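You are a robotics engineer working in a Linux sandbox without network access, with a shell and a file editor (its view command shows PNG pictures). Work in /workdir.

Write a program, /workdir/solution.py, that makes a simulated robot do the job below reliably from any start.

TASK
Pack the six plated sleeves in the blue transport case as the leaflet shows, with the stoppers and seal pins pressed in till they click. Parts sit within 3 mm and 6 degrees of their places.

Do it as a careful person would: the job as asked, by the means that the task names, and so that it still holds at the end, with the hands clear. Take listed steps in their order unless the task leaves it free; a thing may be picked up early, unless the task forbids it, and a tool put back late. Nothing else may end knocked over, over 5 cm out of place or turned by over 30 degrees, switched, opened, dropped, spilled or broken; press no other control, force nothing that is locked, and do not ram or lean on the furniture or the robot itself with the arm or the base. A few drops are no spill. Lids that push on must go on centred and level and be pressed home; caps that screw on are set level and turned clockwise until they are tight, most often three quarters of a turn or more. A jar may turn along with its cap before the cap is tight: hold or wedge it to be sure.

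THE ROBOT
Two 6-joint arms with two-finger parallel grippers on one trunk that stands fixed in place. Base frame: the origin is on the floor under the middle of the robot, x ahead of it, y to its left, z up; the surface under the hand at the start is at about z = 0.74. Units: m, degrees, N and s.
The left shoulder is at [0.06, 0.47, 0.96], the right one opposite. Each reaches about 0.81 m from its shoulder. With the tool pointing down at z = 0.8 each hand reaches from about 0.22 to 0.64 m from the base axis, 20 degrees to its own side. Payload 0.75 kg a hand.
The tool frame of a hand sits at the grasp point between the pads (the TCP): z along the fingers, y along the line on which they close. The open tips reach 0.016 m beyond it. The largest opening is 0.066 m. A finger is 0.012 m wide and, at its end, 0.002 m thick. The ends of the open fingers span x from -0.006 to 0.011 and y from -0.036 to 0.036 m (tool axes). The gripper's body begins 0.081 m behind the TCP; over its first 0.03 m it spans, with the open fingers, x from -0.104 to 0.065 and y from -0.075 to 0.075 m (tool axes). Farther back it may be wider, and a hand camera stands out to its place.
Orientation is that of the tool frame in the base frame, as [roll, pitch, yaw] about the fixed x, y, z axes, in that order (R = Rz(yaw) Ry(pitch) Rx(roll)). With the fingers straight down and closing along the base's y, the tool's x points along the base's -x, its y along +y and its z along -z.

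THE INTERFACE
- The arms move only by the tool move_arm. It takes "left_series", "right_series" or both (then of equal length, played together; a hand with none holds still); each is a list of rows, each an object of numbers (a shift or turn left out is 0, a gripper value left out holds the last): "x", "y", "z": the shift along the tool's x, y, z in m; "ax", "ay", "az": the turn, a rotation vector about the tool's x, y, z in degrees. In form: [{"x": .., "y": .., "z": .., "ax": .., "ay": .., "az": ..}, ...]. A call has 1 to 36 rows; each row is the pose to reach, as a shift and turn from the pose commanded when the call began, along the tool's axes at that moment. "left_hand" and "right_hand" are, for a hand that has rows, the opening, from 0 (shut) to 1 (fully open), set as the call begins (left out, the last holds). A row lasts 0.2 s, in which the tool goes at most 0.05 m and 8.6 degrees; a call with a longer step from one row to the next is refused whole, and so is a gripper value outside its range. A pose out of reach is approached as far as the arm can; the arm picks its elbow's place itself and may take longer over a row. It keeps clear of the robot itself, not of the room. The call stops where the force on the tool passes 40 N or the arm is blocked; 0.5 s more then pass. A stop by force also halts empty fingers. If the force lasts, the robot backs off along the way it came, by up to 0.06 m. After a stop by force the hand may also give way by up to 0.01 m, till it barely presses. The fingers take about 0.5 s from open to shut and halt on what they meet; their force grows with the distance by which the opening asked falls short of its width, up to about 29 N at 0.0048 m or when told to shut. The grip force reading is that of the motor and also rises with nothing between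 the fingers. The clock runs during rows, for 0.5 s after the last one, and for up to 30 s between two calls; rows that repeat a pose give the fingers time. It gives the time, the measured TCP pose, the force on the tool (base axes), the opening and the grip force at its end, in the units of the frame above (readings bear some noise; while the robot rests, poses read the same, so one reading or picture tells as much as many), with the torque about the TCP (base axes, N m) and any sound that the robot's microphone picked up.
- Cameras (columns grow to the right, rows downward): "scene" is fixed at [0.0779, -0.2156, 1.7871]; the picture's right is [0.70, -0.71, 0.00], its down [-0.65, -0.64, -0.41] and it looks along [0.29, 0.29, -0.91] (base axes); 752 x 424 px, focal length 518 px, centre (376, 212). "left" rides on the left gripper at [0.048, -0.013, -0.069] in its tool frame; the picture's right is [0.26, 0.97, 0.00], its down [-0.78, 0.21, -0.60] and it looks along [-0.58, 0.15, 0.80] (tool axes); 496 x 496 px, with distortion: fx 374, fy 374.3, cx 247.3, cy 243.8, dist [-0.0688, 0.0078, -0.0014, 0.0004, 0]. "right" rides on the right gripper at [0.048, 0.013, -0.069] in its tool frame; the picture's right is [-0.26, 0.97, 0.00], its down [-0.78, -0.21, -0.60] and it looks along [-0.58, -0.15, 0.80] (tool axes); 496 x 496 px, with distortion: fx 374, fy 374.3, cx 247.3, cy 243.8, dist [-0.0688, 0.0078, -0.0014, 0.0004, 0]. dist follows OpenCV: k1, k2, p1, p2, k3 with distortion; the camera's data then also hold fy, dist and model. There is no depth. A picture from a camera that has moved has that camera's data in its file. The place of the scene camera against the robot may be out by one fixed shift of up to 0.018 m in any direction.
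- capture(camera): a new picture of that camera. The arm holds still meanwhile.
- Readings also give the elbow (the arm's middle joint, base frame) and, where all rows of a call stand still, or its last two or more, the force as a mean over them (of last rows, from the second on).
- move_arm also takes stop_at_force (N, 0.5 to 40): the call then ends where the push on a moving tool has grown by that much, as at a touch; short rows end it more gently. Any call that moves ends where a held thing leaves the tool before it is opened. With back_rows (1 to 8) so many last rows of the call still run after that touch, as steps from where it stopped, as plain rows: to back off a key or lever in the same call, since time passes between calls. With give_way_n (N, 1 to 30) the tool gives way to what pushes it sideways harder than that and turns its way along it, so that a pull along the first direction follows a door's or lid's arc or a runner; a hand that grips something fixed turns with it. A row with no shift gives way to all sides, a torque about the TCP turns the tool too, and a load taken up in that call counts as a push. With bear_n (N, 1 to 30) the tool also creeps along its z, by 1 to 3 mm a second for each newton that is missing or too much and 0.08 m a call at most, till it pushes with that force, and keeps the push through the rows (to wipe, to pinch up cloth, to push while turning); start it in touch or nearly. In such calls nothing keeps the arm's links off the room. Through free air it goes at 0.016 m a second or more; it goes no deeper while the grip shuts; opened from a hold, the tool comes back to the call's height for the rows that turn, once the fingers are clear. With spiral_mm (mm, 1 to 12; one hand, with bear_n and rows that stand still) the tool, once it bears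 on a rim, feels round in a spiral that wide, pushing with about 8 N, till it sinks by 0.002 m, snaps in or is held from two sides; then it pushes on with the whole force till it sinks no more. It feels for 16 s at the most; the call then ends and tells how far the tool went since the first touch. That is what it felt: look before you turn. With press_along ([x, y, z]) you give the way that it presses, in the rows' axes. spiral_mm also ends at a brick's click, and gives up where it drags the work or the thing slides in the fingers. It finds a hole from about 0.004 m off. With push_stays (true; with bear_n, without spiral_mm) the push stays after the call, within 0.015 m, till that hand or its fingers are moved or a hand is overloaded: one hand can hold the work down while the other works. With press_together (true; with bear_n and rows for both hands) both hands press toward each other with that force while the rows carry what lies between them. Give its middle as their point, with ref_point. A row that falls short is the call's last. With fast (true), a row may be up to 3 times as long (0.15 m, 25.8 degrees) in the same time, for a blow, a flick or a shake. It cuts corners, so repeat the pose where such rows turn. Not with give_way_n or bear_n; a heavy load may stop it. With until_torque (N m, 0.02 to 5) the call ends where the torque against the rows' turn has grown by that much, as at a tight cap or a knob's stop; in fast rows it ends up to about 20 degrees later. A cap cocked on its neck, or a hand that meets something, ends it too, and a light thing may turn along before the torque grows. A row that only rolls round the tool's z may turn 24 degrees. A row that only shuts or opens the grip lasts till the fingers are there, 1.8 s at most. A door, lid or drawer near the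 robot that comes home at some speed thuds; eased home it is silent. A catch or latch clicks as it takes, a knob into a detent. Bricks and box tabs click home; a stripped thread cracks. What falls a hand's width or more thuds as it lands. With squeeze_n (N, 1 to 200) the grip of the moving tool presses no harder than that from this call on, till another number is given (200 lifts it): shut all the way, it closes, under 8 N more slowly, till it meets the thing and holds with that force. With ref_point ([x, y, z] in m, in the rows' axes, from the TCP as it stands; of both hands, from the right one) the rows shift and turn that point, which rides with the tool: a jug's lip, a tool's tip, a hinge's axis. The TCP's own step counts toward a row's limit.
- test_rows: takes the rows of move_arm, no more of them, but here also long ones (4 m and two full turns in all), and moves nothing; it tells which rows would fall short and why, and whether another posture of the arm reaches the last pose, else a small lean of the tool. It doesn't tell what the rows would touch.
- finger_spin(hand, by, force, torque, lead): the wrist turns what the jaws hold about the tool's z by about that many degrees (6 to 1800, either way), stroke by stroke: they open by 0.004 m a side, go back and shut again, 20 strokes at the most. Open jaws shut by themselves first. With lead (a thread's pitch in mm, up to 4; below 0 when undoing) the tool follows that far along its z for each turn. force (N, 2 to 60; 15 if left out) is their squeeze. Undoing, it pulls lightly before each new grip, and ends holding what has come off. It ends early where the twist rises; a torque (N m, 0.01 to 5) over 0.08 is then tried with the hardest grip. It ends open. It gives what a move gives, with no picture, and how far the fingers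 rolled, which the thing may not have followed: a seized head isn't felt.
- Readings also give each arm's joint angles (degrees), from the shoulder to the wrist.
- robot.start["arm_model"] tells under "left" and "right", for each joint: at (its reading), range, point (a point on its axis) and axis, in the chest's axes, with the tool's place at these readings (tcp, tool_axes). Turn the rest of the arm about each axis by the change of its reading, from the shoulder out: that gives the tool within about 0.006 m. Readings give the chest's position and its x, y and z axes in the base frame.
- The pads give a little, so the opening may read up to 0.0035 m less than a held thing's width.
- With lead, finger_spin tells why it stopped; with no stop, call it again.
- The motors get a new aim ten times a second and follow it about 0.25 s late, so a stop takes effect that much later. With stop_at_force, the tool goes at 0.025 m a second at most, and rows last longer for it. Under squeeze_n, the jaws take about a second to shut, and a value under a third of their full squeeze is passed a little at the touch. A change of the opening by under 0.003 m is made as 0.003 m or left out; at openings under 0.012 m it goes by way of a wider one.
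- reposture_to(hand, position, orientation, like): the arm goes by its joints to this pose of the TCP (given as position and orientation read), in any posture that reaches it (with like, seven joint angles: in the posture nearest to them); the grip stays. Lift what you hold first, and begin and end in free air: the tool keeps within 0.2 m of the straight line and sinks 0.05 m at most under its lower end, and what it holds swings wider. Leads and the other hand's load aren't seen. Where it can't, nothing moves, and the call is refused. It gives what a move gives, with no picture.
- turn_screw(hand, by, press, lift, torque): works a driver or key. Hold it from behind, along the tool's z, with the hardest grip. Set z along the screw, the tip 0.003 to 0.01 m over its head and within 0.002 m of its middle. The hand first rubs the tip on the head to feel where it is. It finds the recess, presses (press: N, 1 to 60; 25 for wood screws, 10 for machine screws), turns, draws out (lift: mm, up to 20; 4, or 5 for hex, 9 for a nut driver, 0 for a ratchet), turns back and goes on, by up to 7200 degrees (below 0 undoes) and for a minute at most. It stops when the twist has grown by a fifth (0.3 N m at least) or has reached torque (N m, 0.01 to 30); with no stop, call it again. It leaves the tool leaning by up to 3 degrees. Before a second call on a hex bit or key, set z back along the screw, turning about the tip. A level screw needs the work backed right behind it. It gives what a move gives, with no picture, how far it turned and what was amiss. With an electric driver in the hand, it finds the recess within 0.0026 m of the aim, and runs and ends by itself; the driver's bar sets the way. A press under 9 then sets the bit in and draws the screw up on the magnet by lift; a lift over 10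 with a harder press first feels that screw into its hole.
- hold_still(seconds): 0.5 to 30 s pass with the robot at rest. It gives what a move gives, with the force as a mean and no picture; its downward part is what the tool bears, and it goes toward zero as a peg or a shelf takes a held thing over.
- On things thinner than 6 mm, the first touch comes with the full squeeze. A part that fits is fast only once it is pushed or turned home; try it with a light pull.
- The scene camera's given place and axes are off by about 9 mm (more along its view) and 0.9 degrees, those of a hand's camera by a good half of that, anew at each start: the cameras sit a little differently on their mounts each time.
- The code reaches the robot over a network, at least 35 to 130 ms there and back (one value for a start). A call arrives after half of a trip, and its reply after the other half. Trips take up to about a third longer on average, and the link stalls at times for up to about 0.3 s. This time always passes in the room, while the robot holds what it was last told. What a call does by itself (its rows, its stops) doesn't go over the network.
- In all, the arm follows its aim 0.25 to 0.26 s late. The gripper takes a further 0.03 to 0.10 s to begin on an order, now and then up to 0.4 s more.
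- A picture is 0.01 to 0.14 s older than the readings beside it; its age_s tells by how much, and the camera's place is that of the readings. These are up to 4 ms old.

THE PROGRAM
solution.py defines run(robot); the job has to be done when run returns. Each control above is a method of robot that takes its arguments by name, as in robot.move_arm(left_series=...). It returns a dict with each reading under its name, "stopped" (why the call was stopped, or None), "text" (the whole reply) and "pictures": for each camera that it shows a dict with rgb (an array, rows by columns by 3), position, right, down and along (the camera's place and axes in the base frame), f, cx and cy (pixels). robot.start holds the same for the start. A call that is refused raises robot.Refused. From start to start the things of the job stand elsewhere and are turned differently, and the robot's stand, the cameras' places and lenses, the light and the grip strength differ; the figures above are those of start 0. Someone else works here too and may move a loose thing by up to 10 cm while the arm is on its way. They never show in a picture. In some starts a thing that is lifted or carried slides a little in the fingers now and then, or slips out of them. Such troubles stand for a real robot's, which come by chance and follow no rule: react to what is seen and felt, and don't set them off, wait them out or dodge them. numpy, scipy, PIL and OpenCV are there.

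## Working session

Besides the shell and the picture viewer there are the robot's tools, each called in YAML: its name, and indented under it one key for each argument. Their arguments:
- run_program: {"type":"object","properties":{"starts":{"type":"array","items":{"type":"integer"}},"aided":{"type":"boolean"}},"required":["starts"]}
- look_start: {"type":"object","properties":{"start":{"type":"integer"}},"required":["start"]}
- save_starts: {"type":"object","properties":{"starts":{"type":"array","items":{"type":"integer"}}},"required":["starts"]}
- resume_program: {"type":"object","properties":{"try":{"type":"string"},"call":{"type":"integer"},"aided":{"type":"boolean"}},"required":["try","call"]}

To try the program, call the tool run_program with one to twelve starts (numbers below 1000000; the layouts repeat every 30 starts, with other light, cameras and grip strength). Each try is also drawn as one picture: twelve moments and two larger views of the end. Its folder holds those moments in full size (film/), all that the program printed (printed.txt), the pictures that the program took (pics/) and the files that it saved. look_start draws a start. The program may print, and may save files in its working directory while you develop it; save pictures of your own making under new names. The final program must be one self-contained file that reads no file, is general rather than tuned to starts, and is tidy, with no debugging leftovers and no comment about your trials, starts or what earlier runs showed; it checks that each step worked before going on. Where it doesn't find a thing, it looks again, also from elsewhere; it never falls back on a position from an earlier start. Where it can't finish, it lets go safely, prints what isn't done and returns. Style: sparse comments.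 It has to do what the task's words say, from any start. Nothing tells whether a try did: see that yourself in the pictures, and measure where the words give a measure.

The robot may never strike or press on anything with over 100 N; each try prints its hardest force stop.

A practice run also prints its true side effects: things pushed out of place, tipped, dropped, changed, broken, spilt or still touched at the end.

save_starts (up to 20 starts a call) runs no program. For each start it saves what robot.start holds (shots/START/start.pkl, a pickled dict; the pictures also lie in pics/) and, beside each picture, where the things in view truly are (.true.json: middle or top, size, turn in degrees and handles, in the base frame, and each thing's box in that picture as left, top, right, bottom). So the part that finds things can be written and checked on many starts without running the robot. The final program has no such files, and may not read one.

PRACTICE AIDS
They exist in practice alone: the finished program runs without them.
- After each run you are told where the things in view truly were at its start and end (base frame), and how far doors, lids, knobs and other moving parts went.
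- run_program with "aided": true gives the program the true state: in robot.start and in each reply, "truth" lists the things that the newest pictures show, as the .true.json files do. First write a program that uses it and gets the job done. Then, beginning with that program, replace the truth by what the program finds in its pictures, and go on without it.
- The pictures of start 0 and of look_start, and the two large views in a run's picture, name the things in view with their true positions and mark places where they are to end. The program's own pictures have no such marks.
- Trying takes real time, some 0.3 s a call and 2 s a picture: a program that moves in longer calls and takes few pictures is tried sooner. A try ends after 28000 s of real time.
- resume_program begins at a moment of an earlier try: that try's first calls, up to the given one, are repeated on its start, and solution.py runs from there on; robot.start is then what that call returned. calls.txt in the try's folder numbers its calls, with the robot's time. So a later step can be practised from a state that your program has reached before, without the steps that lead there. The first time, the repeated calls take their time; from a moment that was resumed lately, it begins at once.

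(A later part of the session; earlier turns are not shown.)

```bash
cd /workdir && cat src/e_space.py src/f_scene.py
```

```text
# ---------------------------------------------------------------- free space

MARGINS = np.array([1.5, 4, 8, 15]) * MM
CELL, ORIGIN, CELLS = 0.0015, np.array([0.0, -0.8]), (660, 1070)


def wire(solid, step):
    """Points along the edges of a solid with eight corners, ordered as box gives them."""
    pairs = [(i, i | bit) for i in range(8) for bit in (1, 2, 4) if not i & bit]
    return np.vstack([np.linspace(solid[i], solid[j], int(norm(solid[i] - solid[j]) / step) + 2) for i, j in pairs])


BLADE = wire(np.vstack([box((-1.6, 9), (0, 1.9), (16,)), box((-22, 21), (5.7, 26.2), (-41,))]), 4.5) * MM
KNUCKLE = wire(box((-27, 31), (6, 28), (-62, -43)), 15) * MM
BODY = np.vstack([wire(box((-37, 41), 77, (-98, -68)), 20), wire(box((41, 66), 25, (-100, -70)), 25),
                  wire(box((-120, -37), 26, (-150, -92)), 28), wire(box(28, 28, (-230, -100)), 45)]) * MM


def hand_points(width):
    finger = np.vstack([BLADE, KNUCKLE]) + [0, width / 2, 0]
    return np.vstack(mirrored(finger, 1)), BODY


@functools.cache
def skin(shape, step=0.008):
    """Points that outline a shape closely enough for collision and sight tests."""
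    points = []
    for solid in shape.solids + shape.plain:
        low, high = solid.min(0), solid.max(0)
        inside = np.array(grid(*[np.linspace(a, b, int((b - a) / 0.02) + 3)[1:-1] for a, b in zip(low[:2], high)], low[2:3])).T
        points += [wire(solid, step) if len(solid) == 8 else solid, inside]
    points = np.vstack(points)
    return points[np.unique(np.round(points / step * 1.5), axis=0, return_index=True)[1]]


class Terrain:
    """Height maps of the parts, grown by each of the margins, and a map of where things may be set down."""

    def __init__(self, parts, top=None):
        self.top = top
        self.maps = np.full((len(MARGINS),) + CELLS, TABLE + 0.0012, np.float32)
        for part in parts:
            if part.patches is None or not np.array_equal(part.patches[0], part.pose):
                part.patches = part.pose.copy(), list(self.patches(part))
            for window, heights in part.patches[1]:
                self.maps[window] = np.maximum(self.maps[window], heights)

    @staticmethod
    def patches(part):
        for solid, planes in zip(part.shape.solids + part.shape.plain, part.shape.planes):
            corners, planes = apply(part.pose, solid), planes @ inv(part.pose)
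            low, high = (np.clip((c[:2] - ORIGIN) / CELL, 0, CELLS).astype(int)
                         for c in (corners.min(0) - 0.022, corners.max(0) + 0.022))
            x, y = (ORIGIN[k] + CELL * np.arange(low[k], high[k], dtype=np.float32) for k in (0, 1))
            top = np.zeros((len(MARGINS), len(x), len(y)), np.float32) + corners[:, 2].max() + MARGINS[:, None, None]
            bottom = np.zeros_like(top)
            for a, b, c, d in planes:
                z = (MARGINS[:, None, None] - a * x[:, None] - b * y - d) / (c if abs(c) > 1e-4 else 1e-4)
                top, bottom = (np.minimum(top, z), bottom) if c > -1e-4 else (top, np.maximum(bottom, z))
            yield np.s_[:, low[0]:high[0], low[1]:high[1]], np.where(top > bottom, top, 0)

    def room(self, poses, points):
        """For each pose, how many of the margins its points keep."""
        rooms, points = np.zeros(len(poses), int), np.c_[points, np.ones(len(points))].T.astype(np.float32)
        for k in range(0, len(poses), 200):
            x, y, z = (shift(*-ORIGIN) @ poses[k:k + 200])[:, :3].astype(np.float32).swapaxes(0, 1) @ points
            i, j = (np.clip(c / CELL + 0.5, 0, n - 1).astype(int) for c, n in zip((x, y), CELLS))
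            rooms[k:k + 200] = (z > self.maps.reshape(len(MARGINS), -1).take(i * CELLS[1] + j, 1)).all(-1).sum(0)
        return rooms

    def bears(self, poses, points):
        cells = np.round((apply(poses, points) - GROUND[0, 0])[..., :2] / 0.004).astype(int)
        i, j = np.moveaxis(np.clip(cells, 0, np.array(self.top.shape) - 1), -1, 0)
        return self.top[i, j].all(-1)

    def hand_room(self, poses, width):
        fingers, body = hand_points(width)
        room = self.room(poses, body)
        room = np.where(room > 2, room, 0)
        room[room > 0] = np.minimum(room[room > 0], self.room(poses[room > 0], fingers))
        return room


# ---------------------------------------------------------------- knowing the table

ON_TABLE = spread((10, 10, 0.6), (0.25, 0.25, 15))
PERCHED = spread(12, 15)
IN_RACK = spread((3, 3, 0.5), (1.5, 1.5, 1))
UNSEEN = Part(Shape('anything', None, [box((100, 990), 790, (0, 110)), box((670, 990), 790, (0, 280))]), on_table(0, 0))
STAND = Part(Shape('stand', None, [box((0, 205), 790, (0, 92)), *mirrored(box((0, 140), (300, 640), (0, 125)), 1),
                                   *mirrored(box((0, 125), (405, 535), (0, 260)), 1)]), on_table(0, 0))
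WANTED = {HOOD: 1, RACK: 1, BLOCK: 1, SLEEVE: 6, STOPPER: 6, PIN: 2, LONG: 1, SHORT: 2}


class Scene:
    """Where things are, and how to move the hands among them."""

    def __init__(self, robot):
        self.robot = robot
        self.arms = [Arm(robot, 'left'), Arm(robot, 'right')]
        self.parts, self.case, self.top = [UNSEEN], None, None
        self.sightings = []

    def all(self, shape):
        return [part for part in self.parts if part.shape is shape]

    def packed(self, shape):
        return [part for part in self.all(shape) if part.holder]

    def loose(self, shape):
        return [part for part in self.all(shape) if not part.holder]

    def held(self):
        return [arm.load for arm in self.arms if arm.load]

    def others(self, *parts):
        return [part for part in self.parts if part not in parts and part is not UNSEEN]

    def terrain(self, *without):
        gone = [*without, *self.held()]
        return Terrain([STAND] + [part for part in self.parts if part not in gone and part.holder not in gone], self.top)

    def route(self, arm, T, terrain):
        """Joint angles up, across and down to a pose, no higher than is needed."""
        here = arm.tool()
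        points = np.vstack(hand_points(arm.width) + ((apply(arm.grasp, skin(arm.load.shape)),) if arm.load else ()))
        for lift in (0, 0.01, 0.02, 0.035, 0.05, 0.07, 0.1, 0.13, 0.17, 0.22, 0.28):
            top = max(here[2, 3], T[2, 3]) + lift
            up, down = (arm.climb(P, np.linspace(0, top - P[2, 3], int((top - P[2, 3] + 0.014) / 0.015) + 1)) for P in (here, T))
            up, down = (folded(path, min(max(up[-1, 2], down[-1, 2]), STRETCHED)) for path in (up, down))
            span = max(abs(down[-1] - up[-1]) / [3, 3, 4, 6, 6, 7])
            across = up[-1] + np.outer(ease(int(span) + 1), down[-1] - up[-1])
            swept = arm.tool(np.linspace(up[-1], down[-1], 3 * int(span) + 2))
            safe = norm((T - here)[:2, 3]) < 0.09 or apply(swept, points)[..., 2].min() > TABLE + 0.066
            if safe and terrain.room(swept, points).min() == len(MARGINS):
                break
        return [*up[1:], *across, *down[-2::-1]]

    def travel(self, arm, T, width=None):
        for other in self.arms:
            if other is not arm and not other.parked:
                self.park(other)
        arm.parked = False
        for _ in range(3):
            if arm.follow(self.route(arm, T, self.terrain()), learn=arm.in_step, width=width):
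                return arm.in_step or arm.sync()
        raise Trouble(f'the {arm.side} arm is blocked')

    def park(self, arm):
        T = shift(*arm.shoulder[:2], 1.0) @ turn('z', -5 * arm.sign) @ shift(0.25) @ aim(0, 0)
        if arm.follow(self.route(arm, T, self.terrain()), learn=arm.in_step) and not arm.in_step:
            arm.sync()
        arm.parked = True

    def see(self, arm, of_fingers=False):
        view = View(arm, self.robot.capture(camera=arm.side)['pictures'][arm.side], of_fingers)
        if arm.load:
            arm.load.pose = arm.tool(view.q) @ arm.grasp
        return view

    def vantages(self, arm, part, turns, distances, width, where=None):
        """Reachable, free tool poses that show a part: poses, shares in sight and distances."""
        points = apply(part.pose if where is None else where, skin(part.shape))
        points = points[::len(points) // 60 + 1]
        k, d, up, side = grid(range(len(turns)), distances, (-0.05, -0.25, -0.42), (-0.2, 0, 0.2))
        ray = np.c_[side, up, np.ones(len(up))]
        aimed = apply(arm.mount, ray / norm(ray, axis=1, keepdims=True) * d[:, None])
        T = shift(*points.mean(0)) @ pose(turns[k, :3, :3]) @ shift(*-aimed.T)
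        q = arm.joints(T)
        keep = (arm.slack(q) > 4) & (q[:, 4] > 17) & (arm.headroom(T) > 0)
        keep[keep] = self.terrain().hand_room(T[keep], width) == len(MARGINS)
        if arm.load and keep.any():
            keep[keep] = self.terrain().room(T[keep], apply(arm.grasp, skin(arm.load.shape))) == len(MARGINS)
        T, d = T[keep], d[keep]
        local = apply(inv(T), points).reshape(-1, 3)
        C = apply(inv(arm.mount), local)
        shown = (abs(C[:, :2]).max(1) < 0.62 * C[:, 2])
        screens = [Part(Shape('fingers', 'black', [s / MM for s in finger_solids(width)]), np.eye(4))]
        for screen in screens + ([Part(arm.load.shape, arm.grasp)] if arm.load else []):
            shown[shown] = ~blocks(screen, arm.mount[:3, 3], local[shown], 0.001)
        shown = shown.reshape(len(T), len(points))
        best = np.argsort(d - shown.mean(1))[:max(40, len(turns))]
        for i in best:
            for other in self.others(part, arm.load):
                if other.holder is not part:
                    shown[i] &= ~blocks(other, apply(T[i] @ arm.mount, np.zeros(3)), points, 0)
        return T[best], shown[best].mean(1), d[best]

    def facing(self, arm, point):
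        return np.degrees(np.arctan2(*(point - arm.shoulder)[1::-1]))

    def tour(self, arm, part, count, distances):
        """Views of a part from postures that differ as much as they can."""
        azimuth, tilt, lean, roll = grid((-30, 0, 30), (-15, 0, 15, 30, 45), (-10, 10), (-80, -40, 0, 40, 80, 130, -130))
        turns = aim(self.facing(arm, part.centre) + azimuth, tilt) @ turn('x', lean) @ turn('z', roll)
        T, shares, _ = self.vantages(arm, part, turns, distances, arm.width)
        T = T[shares >= 0.8 * shares.max(initial=0)]
        q, chosen = arm.joints(T) * [3, 2, 1.5, 1, 1.5, 0.8], [0]
        for _ in range(min(count, len(T)) - 1):
            chosen.append(norm(q[:, None] - q[chosen], axis=2).min(1).argmax())
        for i in sorted(chosen[:len(T)], key=lambda i: q[i, 5]):
            self.travel(arm, T[i])
            yield self.see(arm)

    def overview(self, swing=0):
        views = []
        for arm in self.arms:
            for azimuth, r in ((10, 0.25), (-20, 0.25), (-48, 0.25), (-72, 0.3), (-55, 0.47), (-30, 0.45), (-5, 0.45)):
                T = shift(*arm.shoulder[:2], 1.0) @ turn('z', arm.sign * azimuth + swing / 3) @ shift(r) @ aim(swing, 0)
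                self.travel(arm, T, None if arm.load else OPENING)
                views.append(self.see(arm))
        return views

    def learn_hands(self):
        for arm in self.arms:
            self.park(arm)
        for arm in self.arms:
            views = []
            for azimuth, width in ((-20, OPENING), (-5, 0.03), (10, 0.008), (-40, 0.045), (-60, OPENING)):
                self.travel(arm, shift(*arm.shoulder[:2], 0.95) @ turn('z', arm.sign * azimuth) @ shift(0.28) @ aim(0, -10), width)
                views.append((self.see(arm, of_fingers=True), arm.width))
            if not arm.woods or not find_mount(arm, views):
                raise Trouble(f'the {arm.side} camera shows no table or no fingers')

    def sight_case(self, view, rough=False):
        """Adds a sighting of the case, if the view gives a good one."""
        where = self.case.pose
        if rough:
            signed = (view.score('blue', view.image) * view.free)[::2, ::2].astype(np.float32)
            uv = view.pixels(apply(view.from_world @ where, CASE.solids[0].mean(0)))
            guess = view.guess(CASE, pose(where[:3, :3]), uv, view.paint(CASE.solids, view.from_world @ where, 2).sum(), signed)
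            where = guess[1] if guess else where
        fit = Fit(CASE, where, [view], [], where, spread(15, 4), (20, 10, 5, 3, 3), spread(0, 0))
        if fit.hits > 70 and fit.share > 0.7:
            self.sightings.append(sighting(view, fit))
            return fit

    def recalibrate(self, views):
        place, misses = calibrate(self.arms, self.sightings, [*self.case.pose[:2, 3], yaw_of(self.case.pose)])
        self.case.pose = on_table(*place)
        for view in views:
            view.update()
        return misses

    def learn_arms(self, views):
        """Calibrates the arms on the case; tells whether all sightings agree, as they do if it stood still."""
        def verify(view, where):
            fit = Fit(CASE, where, [view], [], where, spread((20, 20, 12), (3, 3, 10)), (20, 10, 5, 3))
            return fit if fit.hits > 90 and fit.share > 0.7 and abs(fit.pose[2, 3] - TABLE) < 0.04 else None

        found = next(search(CASE, views, [], verify), None)
        if found is None:
            return False
        self.case, self.sightings = Part(CASE, on_table(*found.pose[:2, 3], yaw_of(found.pose))), []
        for arm in self.arms[::-1]:
            for view in self.tour(arm, self.case, 12, (0.24, 0.28, 0.33)):
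                if self.sight_case(view, rough=True) and len(self.sightings) % 4 == 0:
                    self.recalibrate([])
            if sum(s[0] is arm for s in self.sightings) < 5:
                return False
        self.recalibrate(views)
        for view in views:
            self.sight_case(view)
        return np.percentile(self.recalibrate(views), 90) < 6

    def find_leaflet(self, views):
        (x, y, _), white, best = GROUND[100:].reshape(-1, 3).T, from_above(views, 'white')[100:], (0,)
        for yaw in range(-30, 31):
            u, v, _ = apply(turn('z', -yaw), np.c_[np.array(grid(range(-40, 41), range(-62, 63))).T * 4, np.zeros(81 * 125)]).T
            template = np.where((0 < u) & (abs(v) < 210), 1, -1) * (abs(u) < 24) * (abs(v) < 245)
            match = cv2.filter2D(white, -1, template.reshape(81, 125).astype(np.float32), borderType=cv2.BORDER_CONSTANT)[:75]
            best = max(best, (match.max(), x[match.argmax()], y[match.argmax()], yaw))
        return [Part(LEAFLET, on_table(*best[1:]))] if best[0] > 500 else []

    def find_top(self, views):
        """Maps the table top, less a rim along its edges and round unknown things."""
        bare = cv2.medianBlur((from_above(views, 'wood', self.others()) > 0.8).astype(np.uint8), 9)
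        self.top = cv2.distanceTransform(bare, cv2.DIST_L2, 3) * 0.004 > 0.026

    def settled_fit(self, shape, where, views, others, doubt=ON_TABLE):
        centre = apply(where, shape.centre)
        views = [v for v in views if norm(v.pose[:3, 3] - centre) < 0.6 and
                 v.shows(v.pixels(apply(v.from_world @ where, shape.corners))).any()]
        views = sorted(views, key=lambda v: norm(v.pose[:3, 3] - centre))[:6]
        return Fit(shape, where, views, others, shift(*centre), doubt) if views else None

    def discover(self, shape, views, perched=False):
        """Adds the parts of a shape that are still missing and that the views show on the table, or perched on something."""
        known, found = self.others(), []
        doubt, hits = (PERCHED, 60) if perched else (ON_TABLE, 16)

        def rivals(where):
            return [part for part in found if norm(part.centre - apply(where, shape.centre)) < 0.022]

        def verify(_, where):
            fit = self.settled_fit(shape, where, views, known + [part for part in found if part not in rivals(where)], doubt)
            return fit if fit and fit.hits >= hits and fit.share > 0.55 else None

        masked = [part for part in known if not (perched and part.shape in (CASE, *DIVIDERS))]
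        for fit in search(shape, views, masked, verify, perched):
            part, beaten = Part(shape, fit.pose), rivals(fit.pose)
            part.merit = fit.merit
            if all(rival.merit < part.merit for rival in beaten) and all(norm(part.centre - old.centre) > 0.015 for old in self.all(shape)):
                found = [other for other in found if other not in beaten] + [part]
        for part in sorted(found, key=lambda part: -part.merit)[:self.lacking(shape)]:
            if shape is SLEEVE and part.fallen and wrong_way_up(part, views, known + [other for other in found if other is not part]):
                part.pose = part.pose @ shift(*2 * shape.centre) @ UPSIDE_DOWN
            self.parts.append(part)

    def find_dividers(self, views):
        """Dividers are too thin to be searched for; they are tried in the slots of the rack."""
        for rack in self.all(RACK):
            options = []
            for yaw in (0, 180):
                options.append([])
                for shape, slots in ((LONG, (0.035,)), (SHORT, (0, -0.035))):
                    places = [rack.pose @ turn('z', yaw) @ shift(0, y, 0.008) for y in slots]
                    fits = [self.settled_fit(shape, where, views, self.others(), IN_RACK) for where in places
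                            if all(norm((part.pose - where)[:2, 3]) > 0.02 for part in self.loose(shape))]
                    fits = sorted((fit for fit in fits if fit and fit.hits > 15 and fit.share > 0.3), key=lambda fit: -fit.merit)
                    options[-1] += [(shape, fit) for fit in fits[:self.lacking(shape)]]
            best = max(options, key=lambda fits: sum(fit.hits - 0.3 * fit.sought for _, fit in fits))
            dbg('   dividers', [[(f.hits, f.sought) for _, f in o] for o in options])
            self.parts += [Part(shape, fit.pose) for shape, fit in best]

    def lacking(self, shape):
        return WANTED[shape] - len(self.all(shape))

    def take_stock(self, views):
        """Looks for whatever is missing; tells whether all is there."""
        for shape in WANTED:
            if self.lacking(shape) and shape not in DIVIDERS:
                self.discover(shape, views)
        if any(map(self.lacking, DIVIDERS)):
            self.find_dividers(views)
        return not any(map(self.lacking, WANTED))

    def survey(self):
        self.learn_hands()
        for swing in (0, 30, -30, 0):
            views = self.overview(swing)
            if self.learn_arms(views):
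                break
            dbg('TROUBLE calibration')
        else:
            raise Trouble('the cameras do not make out the case')
        self.parts += [self.case] + self.find_leaflet(views)
        for swing in (30, -30):
            if self.take_stock(views):
                break
            views += self.overview(swing)
        else:
            self.take_stock(views)
        self.parts.remove(UNSEEN)
        self.find_top(views)
```

```bash
cd /workdir && cat src/g_plan.py src/h_work.py
```

```text
# ---------------------------------------------------------------- grasps and moves

TIP = np.array([3.7, 0, 16]) * MM
FLOOR, PLUGGED = 0.004, 0.048
CARRY = 3.5
SKEWS = 0, -7, 7, -14, 14, -21, 21, -28, 28, -35, 35


class Grips:
    """Ways to hold a shape: tool poses in its frame, their costs, and the turns that leave it the same."""

    def __init__(self, ways, spins, width, opening, rise):
        x, y, z, azimuth, tilt, self.cost = np.array(ways, float).T
        self.poses = shift(x * MM, y * MM, z * MM) @ aim(azimuth, tilt) @ shift(*-TIP)
        self.spins = turn('z', np.array(spins, float))
        self.width, self.loose, self.opening, self.rise = np.array([width, width + 10, opening, rise]) * MM


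def sine(degrees):
    return abs(np.sin(np.radians(degrees)))


def steepness(tilt):
    return (tilt / 40) ** 2 + 0.3 * (tilt < 0)


def across(z, beyond, tilts):
    """Grasps from the side or from below, for a round part that has fallen over."""
    return [(beyond * np.sin(np.radians(t)), 0, z, 0, t, 2) for tilt in tilts for t in (tilt, -tilt)]


TILTS, ROUND = np.r_[-55:50:5, 47.5:61:2.5], range(0, 360, 10)
GRIPS = {
    CASE: Grips([(x, -45, 29, 0, t, steepness(t) / 2 + abs(x) / 30) for x in (-45, 0, 45) for t in TILTS if t * x > -1500 and t * x < 2100] +
                [(-67.5, y, 29, 90, t, steepness(t) / 2 + 1.5) for y in (-22, 22) for t in TILTS if -800 < t * y < 1100] +
                [(x, -45, 29, 180, t, steepness(t) / 2 + abs(x) / 30) for x in (-45, 0, 45) for t in TILTS if t * x < 1500 and t * x > -2100] +
                [(-67.5, y, 29, -90, t, steepness(t) / 2 + 1.5) for y in (-22, 22) for t in TILTS if -1100 < t * y < 800],
                (0, 180), 3, 20, 30),
    LONG: Grips([(x, 0, 24, 0, t, steepness(t) + c) for x, c in ((0, 0), (-11, 0), (-34, 0.5), (-44, 1.2), (11, 0.3)) for t in TILTS],
                (0, 180), 3, 18, 50),
    SHORT: Grips([(x, 0, 24, 0, t, steepness(t) + c) for x, c in ((-14, 0), (-20, 0.1), (14, 0.6), (20, 0.7)) for t in TILTS],
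                 (0, 180), 3, 18, 50),
    SLEEVE: Grips([(0, 0, 50, 0, t, steepness(t)) for t in TILTS] + across(29, 6, (35, 42, 48, 55, 70, 90, 110, 130)), ROUND, 34, 50, 70),
    STOPPER: Grips([(0, 0, 15 + 4 * sine(t), 0, t, steepness(t)) for t in TILTS] + across(21.5, 2, (70, 80, 90)), ROUND, 13.4, 30, 30),
    HOOD: Grips([(x, 0, 69 + 4 * sine(t), 0, t, steepness(t) + abs(x) / 15) for x in (0, -18) for t in TILTS], (0, 180), 16, 36, 65),
    PIN: Grips([(1.5 * np.sin(np.radians(t)), 0, 24, 0, t, abs(abs(t) - 40) / 30 + 3.5 * (-60 < t < 0)) for t in range(-140, 141, 5)],
               ROUND, 17.3, 32, 30),
}


class Move:
    """One arm takes a part with a grasp and puts it at a pose: a goal, or a spot on the way."""

    def __init__(self, arm, part, choice, skew, target, goal, cost):
        self.arm, self.part, self.choice, self.skew = arm, part, choice, skew
        self.target, self.goal, self.cost = target, goal, cost
        self.grasp = GRIPS[part.shape].spins[choice[1]] @ GRIPS[part.shape].poses[choice[0]]
        self.opening = opening(part.shape, skew)

    def reach(self, where):
        """The pose of the tool for taking the part from a pose."""
        return skewed(where @ self.grasp, self.skew)


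def skewed(T, degrees):
    return about(apply(T, TIP), degrees) @ T if degrees else T


def opening(shape, skew):
    return min(GRIPS[shape].opening + abs(skew) * 0.0008, OPENING)


def strain(arm, T, width, rise, terrain):
    """How awkward each tool pose is; infinite if it is out of reach or in collision."""
    cost = np.full(T.shape[:-2], np.inf)
    ok = (T[..., 2, 2] < -0.45) & (arm.headroom(T) > 0)
    q = arm.joints(T[ok])
    reached = (arm.slack(q) > 2) & (arm.slack(arm.joints(shift(z=rise) @ T[ok])) > 0)
    ok[ok], q = reached, q[reached]
    cost[ok] = (np.array([np.inf, 1.5, 0.5, 0.15, 0])[terrain.hand_room(T[ok], width)]
                + (np.maximum(78 - q[:, 2], 0) / 24) ** 2 + (np.maximum(q[:, 1] - 52, 0) / 12) ** 2
                + (np.maximum(32 - q[:, 4], 0) / 14) ** 2 + (q[:, 3] / 70) ** 2 + (q[:, 5] / 150) ** 2
                + (np.maximum(0.025 - arm.headroom(T[ok]), 0) / 0.02) ** 2)
    return cost


def holds(arm, shape, states, terrain, width, skew=0):
    """For each pose of a shape and each grasp: the least cost, and the spin that gives it."""
    grips = GRIPS[shape]
    T = np.asarray(states)[:, None, None] @ grips.spins @ grips.poses[:, None]
    level = abs(T[..., 2, 1]) < 0.12
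    if shape is SLEEVE:
        # Held off its centre of gravity, a lying sleeve would swing in the fingers.
        level &= norm((apply(T, TIP) - apply(np.asarray(states), shape.centre)[:, None, None])[..., :2], axis=-1) < 0.011
    cost = np.full(level.shape, np.inf)
    cost[level] = strain(arm, skewed(T[level], skew), width, grips.rise, terrain)
    return cost.min(2), cost.argmin(2)


def pickups(arm, part, terrain):
    """For each grasp: the least cost of taking a part, the spin and the skew.

    Fingers that first close askew turn the part into line, which helps where no square grasp is in reach.
    """
    shape, tables = part.shape, []
    skews = np.array(SKEWS if shape in (HOOD, PIN) else [0])
    for skew in skews:
        cost, spin = holds(arm, shape, [part.pose], terrain, opening(shape, skew), skew)
        if skew:
            swept = shift(z=0.003) @ about(part.centre, [skew / 2, skew]) @ part.pose
            cost += 3 + abs(skew) / 8 + 4 * (terrain.room(swept, skin(shape)).min() < 2)
        tables.append((cost[0], spin[0]))
    cost, spin = np.swapaxes(tables, 0, 1)
    best = cost.argmin(0), np.arange(cost.shape[1])
    return cost[best], spin[best].astype(int), skews[best[0]]


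def free_spots(shape, rests, terrain, number, keep_off=None):
    """Resting poses with room around them, spread over the middle of the table."""
    x, y, k = grid(np.arange(0.29, 0.6, 0.02), np.arange(-0.4, 0.41, 0.02), range(len(rests)))
    order = np.argsort(np.hypot(x - 0.38, y / 2) + np.random.default_rng(0).uniform(0, 0.15, len(x)))[:4000]
    T = on_table(x[order], y[order]) @ np.array(rests)[k[order]]
    T = T[terrain.bears(T, skin(shape, 0.03))]
    for ground in (terrain, keep_off) if keep_off else (terrain,):
        T = T[ground.room(shift(z=0.002) @ T, skin(shape)) == len(MARGINS)]
    return list(T[:number])


def plan(arms, part, goals, terrain, relays=True):
    """The first move of the cheapest way to bring a part to one of the goals."""
    shape, grips = part.shape, GRIPS[part.shape]
    arms = [arm for arm in arms if arm.load in (None, part)]
    picks = [pickups(arm, part, terrain) for arm in arms]
    chance, best = np.random.default_rng(part.failures), None
    states, ends = [part.pose, *goals], slice(1, len(goals) + 1)
    for rests in [[], *filter(None, (shape.rests, part.fallen and shape.falls) if relays else ())]:
        states += free_spots(shape, rests, terrain, 60) if rests else []
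        tables = [holds(arm, shape, states, terrain, grips.opening) for arm in arms]
        for arm, (cost, spin), pick in zip(arms, tables, picks):
            cost[0], spin[0] = pick[:2]
            cost[ends], spin[ends] = holds(arm, shape, goals, terrain, grips.loose)
            cost += chance.uniform(0, 0.4 * min(part.failures, 4), cost.shape)
            if any(other.load for other in arms):
                cost[0] = np.inf
            if arm.load:
                cost[0, arm.choice[0]], spin[0] = 0, arm.choice[1]
        queue, done = [(0, 0, ())], set()
        while queue:
            total, i, first = heapq.heappop(queue)
            if 0 < i <= len(goals):
                a, g, j = first
                taken, put = tables[a][1][[0, j], g]
                target = states[j] @ grips.spins[put] @ inv(grips.spins[taken])
                best = Move(arms[a], part, (g, taken), picks[a][2][g], target, j - 1 if j <= len(goals) else None, total)
                break
            if i in done:
                continue
            done.add(i)
            for a, (cost, _) in enumerate(tables):
                legs = cost[i] + cost + grips.cost + CARRY
                for j in np.flatnonzero(np.isfinite(legs.min(1))):
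                    heapq.heappush(queue, (total + legs[j].min(), j, first or (a, legs[j].argmin(), j)))
        if best and best.cost < 2 * CARRY + 1:
            break
    return best


def seats(shape):
    """Where the parts of a shape belong, in the frame of the case."""
    cells = [shift(x, y, FLOOR) for x in (-0.045, 0, 0.045) for y in (-0.0225, 0.0225)]
    return {LONG: [shift(z=FLOOR)], SHORT: [shift(x, 0, FLOOR) @ turn('z', 90) for x in (-0.0225, 0.0225)],
            SLEEVE: cells, STOPPER: [cell @ shift(z=PLUGGED) for cell in cells], HOOD: [shift(z=0.02)],
            PIN: [shift(x, 0, 0.0087) for x in (-0.097, 0.097)]}[shape]


# ---------------------------------------------------------------- handling parts

UNCLICKED = {STOPPER: 0.002, PIN: 0.011}
ENTRY = {SLEEVE: 0.036, STOPPER: 0.0105, HOOD: 0.058, PIN: 0.015}


def slid(part, where):
    """The pose of a part with the place and heading of a measured pose."""
    moved = where @ inv(part.pose)
    return shift(*apply(moved, part.centre)[:2]) @ turn('z', yaw_of(moved)) @ shift(*-part.centre[:2]) @ part.pose


def spiral(k, pitch):
    """The k-th of a series of shifts that fill a widening disc evenly."""
    return shift(*apply(turn('z', 137.5 * k), [pitch * np.sqrt(k), 0, 0]))


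class Handler(Scene):
    """Takes parts up and puts them down, by sight."""

    def looks(self, part):
        """The shape by which a part shows best, and the parts that may hide it."""
        if part is self.case and self.packed(HOOD):
            return CLOSED, self.others(part, *self.packed(HOOD))
        if part.shape is SLEEVE and part.holder:
            return BORE, self.others(part)
        return part.shape, self.others(part)

    def measure(self, part, view, where):
        shape, others = self.looks(part)
        spun = 0.01 if part.shape in SMALL and abs(where[2, 2]) > 0.9 else 3
        lean = 1.2 if shape in DIVIDERS else 0.4
        fit = Fit(shape, where, [view], others, shift(*apply(where, shape.centre)),
                  spread((4, 4, 1.5), (lean, lean, spun)), (24, 12, 6, 3, 3), spread(0, 0))
        dbg('   measure', view.n, shape.name, fit.hits, fit.sought, pr(twist(fit.change)), 'sd', np.sqrt(np.diag(fit.doubt))[:3] * 1e3)
        return fit

    def locate(self, part, view):
        """The pose of a part as this view has it, so that the arm's errors there cancel."""
        if view is None:
            return part.pose
        where = self.locate(part.holder, view) @ part.place if part.holder else part.pose
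        fit = self.measure(part, view, where)
        if fit.absent:
            raise Lost(part)
        if fit.hits < 14 or fit.share < 0.5:
            return where
        part.pose = slid(part, fit.pose)
        return fit.pose

    def check_grasp(self, arm, view):
        """Measures how the load sits in the fingers; tells whether it shows there."""
        part, frame = arm.load, arm.tool() @ shift(*TIP)
        doubt = spread((1.5, 0.4, 1.5), 0.15 if part.shape is HOOD else (1.5, 4, 1.5))
        same, near, far = (Fit(part.shape, part.pose, [view], self.others(part), frame, doubt * scale, reaches, spread(0, 0))
                           for scale, reaches in ((0.05, (4, 3)), (1, (16, 8, 4, 3)), (9, (40, 24, 12, 6, 3))))
        best = same
        for fit, least in ((near, 2), (far, 12 if part.shape is PIN else 7)):
            if fit.hits - 0.3 * fit.sought > best.hits - 0.22 * best.sought + least:
                best = fit
        dbg('   in hand', view.n, part.shape.name, [(f.hits, f.sought) for f in (same, near, far)], pr(twist(best.change)), 'w', arm.width)
        # Little of the clear hood shows, so only a plain slip counts.
        if best.hits > 20 and not (part.shape is HOOD and same.share > 0.5):
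            arm.grasp, part.pose = inv(arm.tool()) @ best.pose, best.pose
        return not best.absent

    def look_at(self, arm, part, near, width=None):
        """Goes to where a part shows well, with the hand turned much as at a given pose."""
        tilt, azimuth = grid((0, -12, -24, 12), (0, -20, 20))
        turns = turn('z', azimuth) @ near @ turn('y', -tilt)
        T, shares, d = self.vantages(arm, part, turns, 0.13 + part.shape.radius * np.array([0.6, 1.2]), width or arm.width)
        if not len(T):
            return None
        away = np.degrees(norm(untwist(inv(T) @ near)[:, 3:], axis=1))
        self.travel(arm, T[np.argmax(shares - d - away / 150)], width)
        return self.see(arm)

    def reach_for(self, move):
        """Brings the open fingers round a part; gives the part's pose as this arm sees it."""
        arm, part = move.arm, move.part
        self.locate(part, self.look_at(arm, part, move.reach(part.pose), move.opening))
        above = apply(part.pose, part.shape.corners)[:, 2].max() - apply(part.pose @ move.grasp, TIP)[2] + 0.016
        self.travel(arm, shift(z=above) @ move.reach(part.pose), move.opening)
        seen = self.locate(part, self.see(arm))
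        T = move.reach(seen)
        arm.settle(shift(z=above - 0.007) @ T, TIP, (1.2, 1.2, 2.5), 1.2, 4)
        arm.line(shift(z=0.001) @ T, 0.006)
        if arm.height(T, TIP) > 0.007:
            raise Lost(part)
        arm.settle(T, TIP, (0.8, 0.8, 1), 1, 5)
        return seen

    @staticmethod
    def close_on(move, seen):
        arm, part, T = move.arm, move.part, seen @ move.grasp
        arm.grip(0)
        dbg('   gripped', arm.width, pr(inv(T @ shift(*TIP)) @ arm.tool() @ shift(*TIP)), 'q', arm.q)
        if abs(arm.width - GRIPS[part.shape].width) > 0.004 or arm.width < SHUT:
            arm.grip(move.opening)
            raise Lost(part)
        # The pads centre the part between them and square it up; the rest of the offset stays.
        offset = untwist(shift(*-TIP) @ inv(arm.tool()) @ T @ shift(*TIP)) * [1, 0, 1, 0, 1, 0]
        arm.grasp = shift(*TIP) @ twist(offset) @ shift(*-TIP) @ inv(move.grasp)
        arm.load, arm.choice = part, move.choice
        part.holder, part.place = None, arm.tool() @ arm.grasp

    @staticmethod
    def square_up(move, seen):
        """Shuts the fingers askew on a part and lets go again; one that wedges instead of turning is lifted as it is."""
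        arm, part = move.arm, move.part
        arm.grip(0)
        dbg('   squared', arm.width, 'skew', move.skew, 'q', arm.q)
        if arm.width > GRIPS[part.shape].width + 0.002:
            arm.load, arm.choice, arm.grasp = part, move.choice, inv(arm.tool()) @ seen
            raise Stuck(f'the {part.shape.name} sits askew in the hand')
        part.pose = about(apply(part.pose @ move.grasp, TIP), move.skew) @ part.pose
        arm.grip(GRIPS[part.shape].opening)
        arm.line(shift(z=0.035) @ arm.tool(), 0.006, learn=False)

    def take(self, move):
        arm, seen = move.arm, self.reach_for(move)
        if move.skew:
            return self.square_up(move, seen)
        self.close_on(move, seen)
        arm.line(shift(z=0.03) @ arm.tool(), 0.006)
        self.check_grasp(arm, self.see(arm))

    def drag(self, move, place, foot=0):
        """Shifts a part a little, barely lifted, to a place; what it stands on lies foot below it."""
        arm, part, holder = move.arm, move.part, move.part.holder
        seen = self.reach_for(move)
        target = seen @ inv(part.place) @ place
        self.close_on(move, seen)
        self.bring(arm, shift(z=0.004) @ seen)
        self.bring(arm, shift(z=0.003) @ target, learn=False)
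        arm.settle(shift(z=0.002) @ target @ inv(arm.grasp), apply(arm.grasp, [0, 0, -foot]), (0.4, 0.4, 1), 0.6)
        self.release(arm, holder)

    def line_up(self, move, offset, guide=None):
        """Holds the load at an offset from its target; gives the target as this arm sees it on the guiding part."""
        arm, target = move.arm, move.target
        seat, planned = guide and inv(guide.pose) @ target, target @ move.grasp
        self.travel(arm, target @ offset @ inv(arm.grasp))
        for _ in range(3):
            view = self.see(arm)
            if not self.check_grasp(arm, view) and guide and move.part.shape in SMALL:
                raise Stuck(f'the {move.part.shape.name} has turned in the hand')
            if guide:
                target = self.locate(guide, view) @ seat
                move.target = guide.pose @ seat
            if move.part.shape in SMALL:
                target = target @ turn('z', yaw_of(inv(target) @ planned @ arm.grasp))
            off = untwist(inv(target @ offset) @ arm.load.pose)
            dbg('   off', pr(twist(off)))
            if norm(off[:2]) < 0.003 and norm(off[3:]) < 0.04:
                break
            self.hold_at(arm, target @ offset, tries=3)
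        return target

    @staticmethod
    def hold_at(arm, where, **options):
        arm.settle(where @ inv(arm.grasp), arm.grasp[:3, 3], **options)

    @staticmethod
    def bring(arm, where, **options):
        arm.line(where @ inv(arm.grasp), 0.005, **options)
        dbg('    bring', pr(inv(where) @ arm.tool() @ arm.grasp), 'Fz', arm.force[2])

    @staticmethod
    def lower(arm, where, **options):
        return arm.lower(where @ inv(arm.grasp), arm.grasp[:3, 3], **options)

    @staticmethod
    def release(arm, holder=None):
        part, arm.load = arm.load, None
        part.holder = holder
        part.pose = arm.tool() @ arm.grasp
        arm.grip(GRIPS[part.shape].loose)
        arm.line(shift(z=0.035) @ arm.tool(), 0.006, learn=False)

    def set_down(self, move):
        arm = move.arm
        target = self.line_up(move, inv(move.target) @ shift(z=0.016) @ move.target)
        self.bring(arm, shift(z=0.005) @ target)
        self.hold_at(arm, shift(z=0.004) @ target, mm=(1.5, 1.5, 2), degrees=1.2, tries=4)
        left = self.lower(arm, target)
        if left > 0.005 + 0.1 * move.part.shape.radius:
            raise Trouble(f'something lies under the {move.part.shape.name}')
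        if left > 0.003:
            self.bring(arm, target, learn=False)
        self.release(arm)
        move.part.pose = target

    def slot_in(self, move):
        """A divider goes in with one corner first, which then feels for the wall."""
        arm, half = move.arm, move.part.shape.corners[:, 0].max()
        side = -np.sign((move.target @ inv(arm.grasp) @ arm.mount - move.target)[:3, 3] @ move.target[:3, 0])

        def leaning(inward, z, rise=0.007):
            return shift(side * (half - inward), 0, z) @ turn('y', side * np.degrees(rise / 2 / half)) @ shift(-side * half)

        target = self.line_up(move, leaning(0.0025, 0.048), self.case)
        self.hold_at(arm, target @ leaning(0.0025, 0.04), degrees=0.6)
        self.bring(arm, target @ leaning(0.0025, 0.0335), wiggle=False)
        self.bring(arm, target @ leaning(-0.0015, 0.033), learn=False, wiggle=False)
        self.bring(arm, target @ leaning(-0.002, 0.0325, 0), learn=False, wiggle=False)
        self.hold_at(arm, target @ leaning(-0.001, 0.0325, 0), mm=(0.7, 0.7, 1.2), tries=3)
        left = self.lower(arm, target @ leaning(-0.0015, -0.001, 0))
        # Once between its guides, a divider that binds is pushed on; pulled back, it would lift the case.
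        if 0.004 < left < 0.03:
            left = self.lower(arm, target @ shift(z=-0.001), force=16)
        if left > 0.004:
            raise Trouble(f'the {move.part.shape.name} does not slide in')

    def stand_in(self, move):
        arm = move.arm
        target = self.line_up(move, shift(z=ENTRY[SLEEVE] + 0.013), self.case)
        self.hold_at(arm, shift(z=ENTRY[SLEEVE] + 0.005) @ target, mm=(0.8, 0.8, 2))
        if self.lower(arm, shift(z=ENTRY[SLEEVE] - 0.006) @ target) > 0.003:
            raise Trouble('the sleeve does not enter its cell')
        self.bring(arm, shift(z=0.005) @ target)
        if arm.height(target @ inv(arm.grasp), arm.grasp[:3, 3]) > 0.011:
            raise Trouble('something lies in the cell')
        self.hold_at(arm, shift(z=0.002) @ target)

    def press_in(self, move):
        """After each miss it looks again and aims a little aside, since the parts are too light to feel along."""
        arm, part = move.arm, move.part
        inside, pitch = (0.005, 0.0005) if part.shape is STOPPER else (0.0142, 0.0011)
        guide = self.case if part.shape is PIN else min(self.packed(SLEEVE), key=lambda s: norm((s.pose - move.target)[:2, 3]))
        arm.snaps = 0
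        for k in 5 * (part.failures % 3) + np.arange(5):
            target = self.line_up(move, shift(z=ENTRY[part.shape] + 0.013), guide)
            # A push drifts away from the shoulder.
            inward = apply(turn('z', self.facing(arm, target[:3, 3])), [-0.0005, 0, 0])
            target = shift(*inward) @ spiral(k, pitch) @ target
            self.hold_at(arm, shift(z=ENTRY[part.shape] + 0.003) @ target)
            left = self.lower(arm, shift(z=0.002) @ target) + 0.002
            dbg('   HOP', part.shape.name, k, '%.1f' % (left * 1e3))
            if left < inside:
                arm.press(arm.grasp[:3, 3], left + 0.005)
            if arm.snaps:
                return
        raise Trouble(f'the {part.shape.name} does not click in')

    def cover(self, move):
        """The hood is seated only if it stops at the right height; where it stands on the rim, it is tried a little aside."""
        arm = move.arm
        target = self.line_up(move, shift(z=ENTRY[HOOD] + 0.013))
        self.hold_at(arm, shift(z=ENTRY[HOOD] + 0.004) @ target, mm=(1, 1, 2))
        for k in range(10 if self.lower(arm, shift(z=0.027) @ target) < 0.004 else 0):
            aside = target @ spiral(k, 0.0014)
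            self.hold_at(arm, shift(z=0.025) @ aside, degrees=(0.6, 0.6, 0.35))
            left = self.lower(arm, shift(z=-0.008) @ aside) - 0.008
            if 0.003 < left < 0.014:
                left = self.lower(arm, shift(z=-0.008) @ aside, force=12) - 0.008
            dbg('   HOP hood', k, '%.1f' % (left * 1e3))
            if abs(left) < 0.005:
                return
            if left < 0:
                break
        raise Stuck('the hood does not slide on')
```

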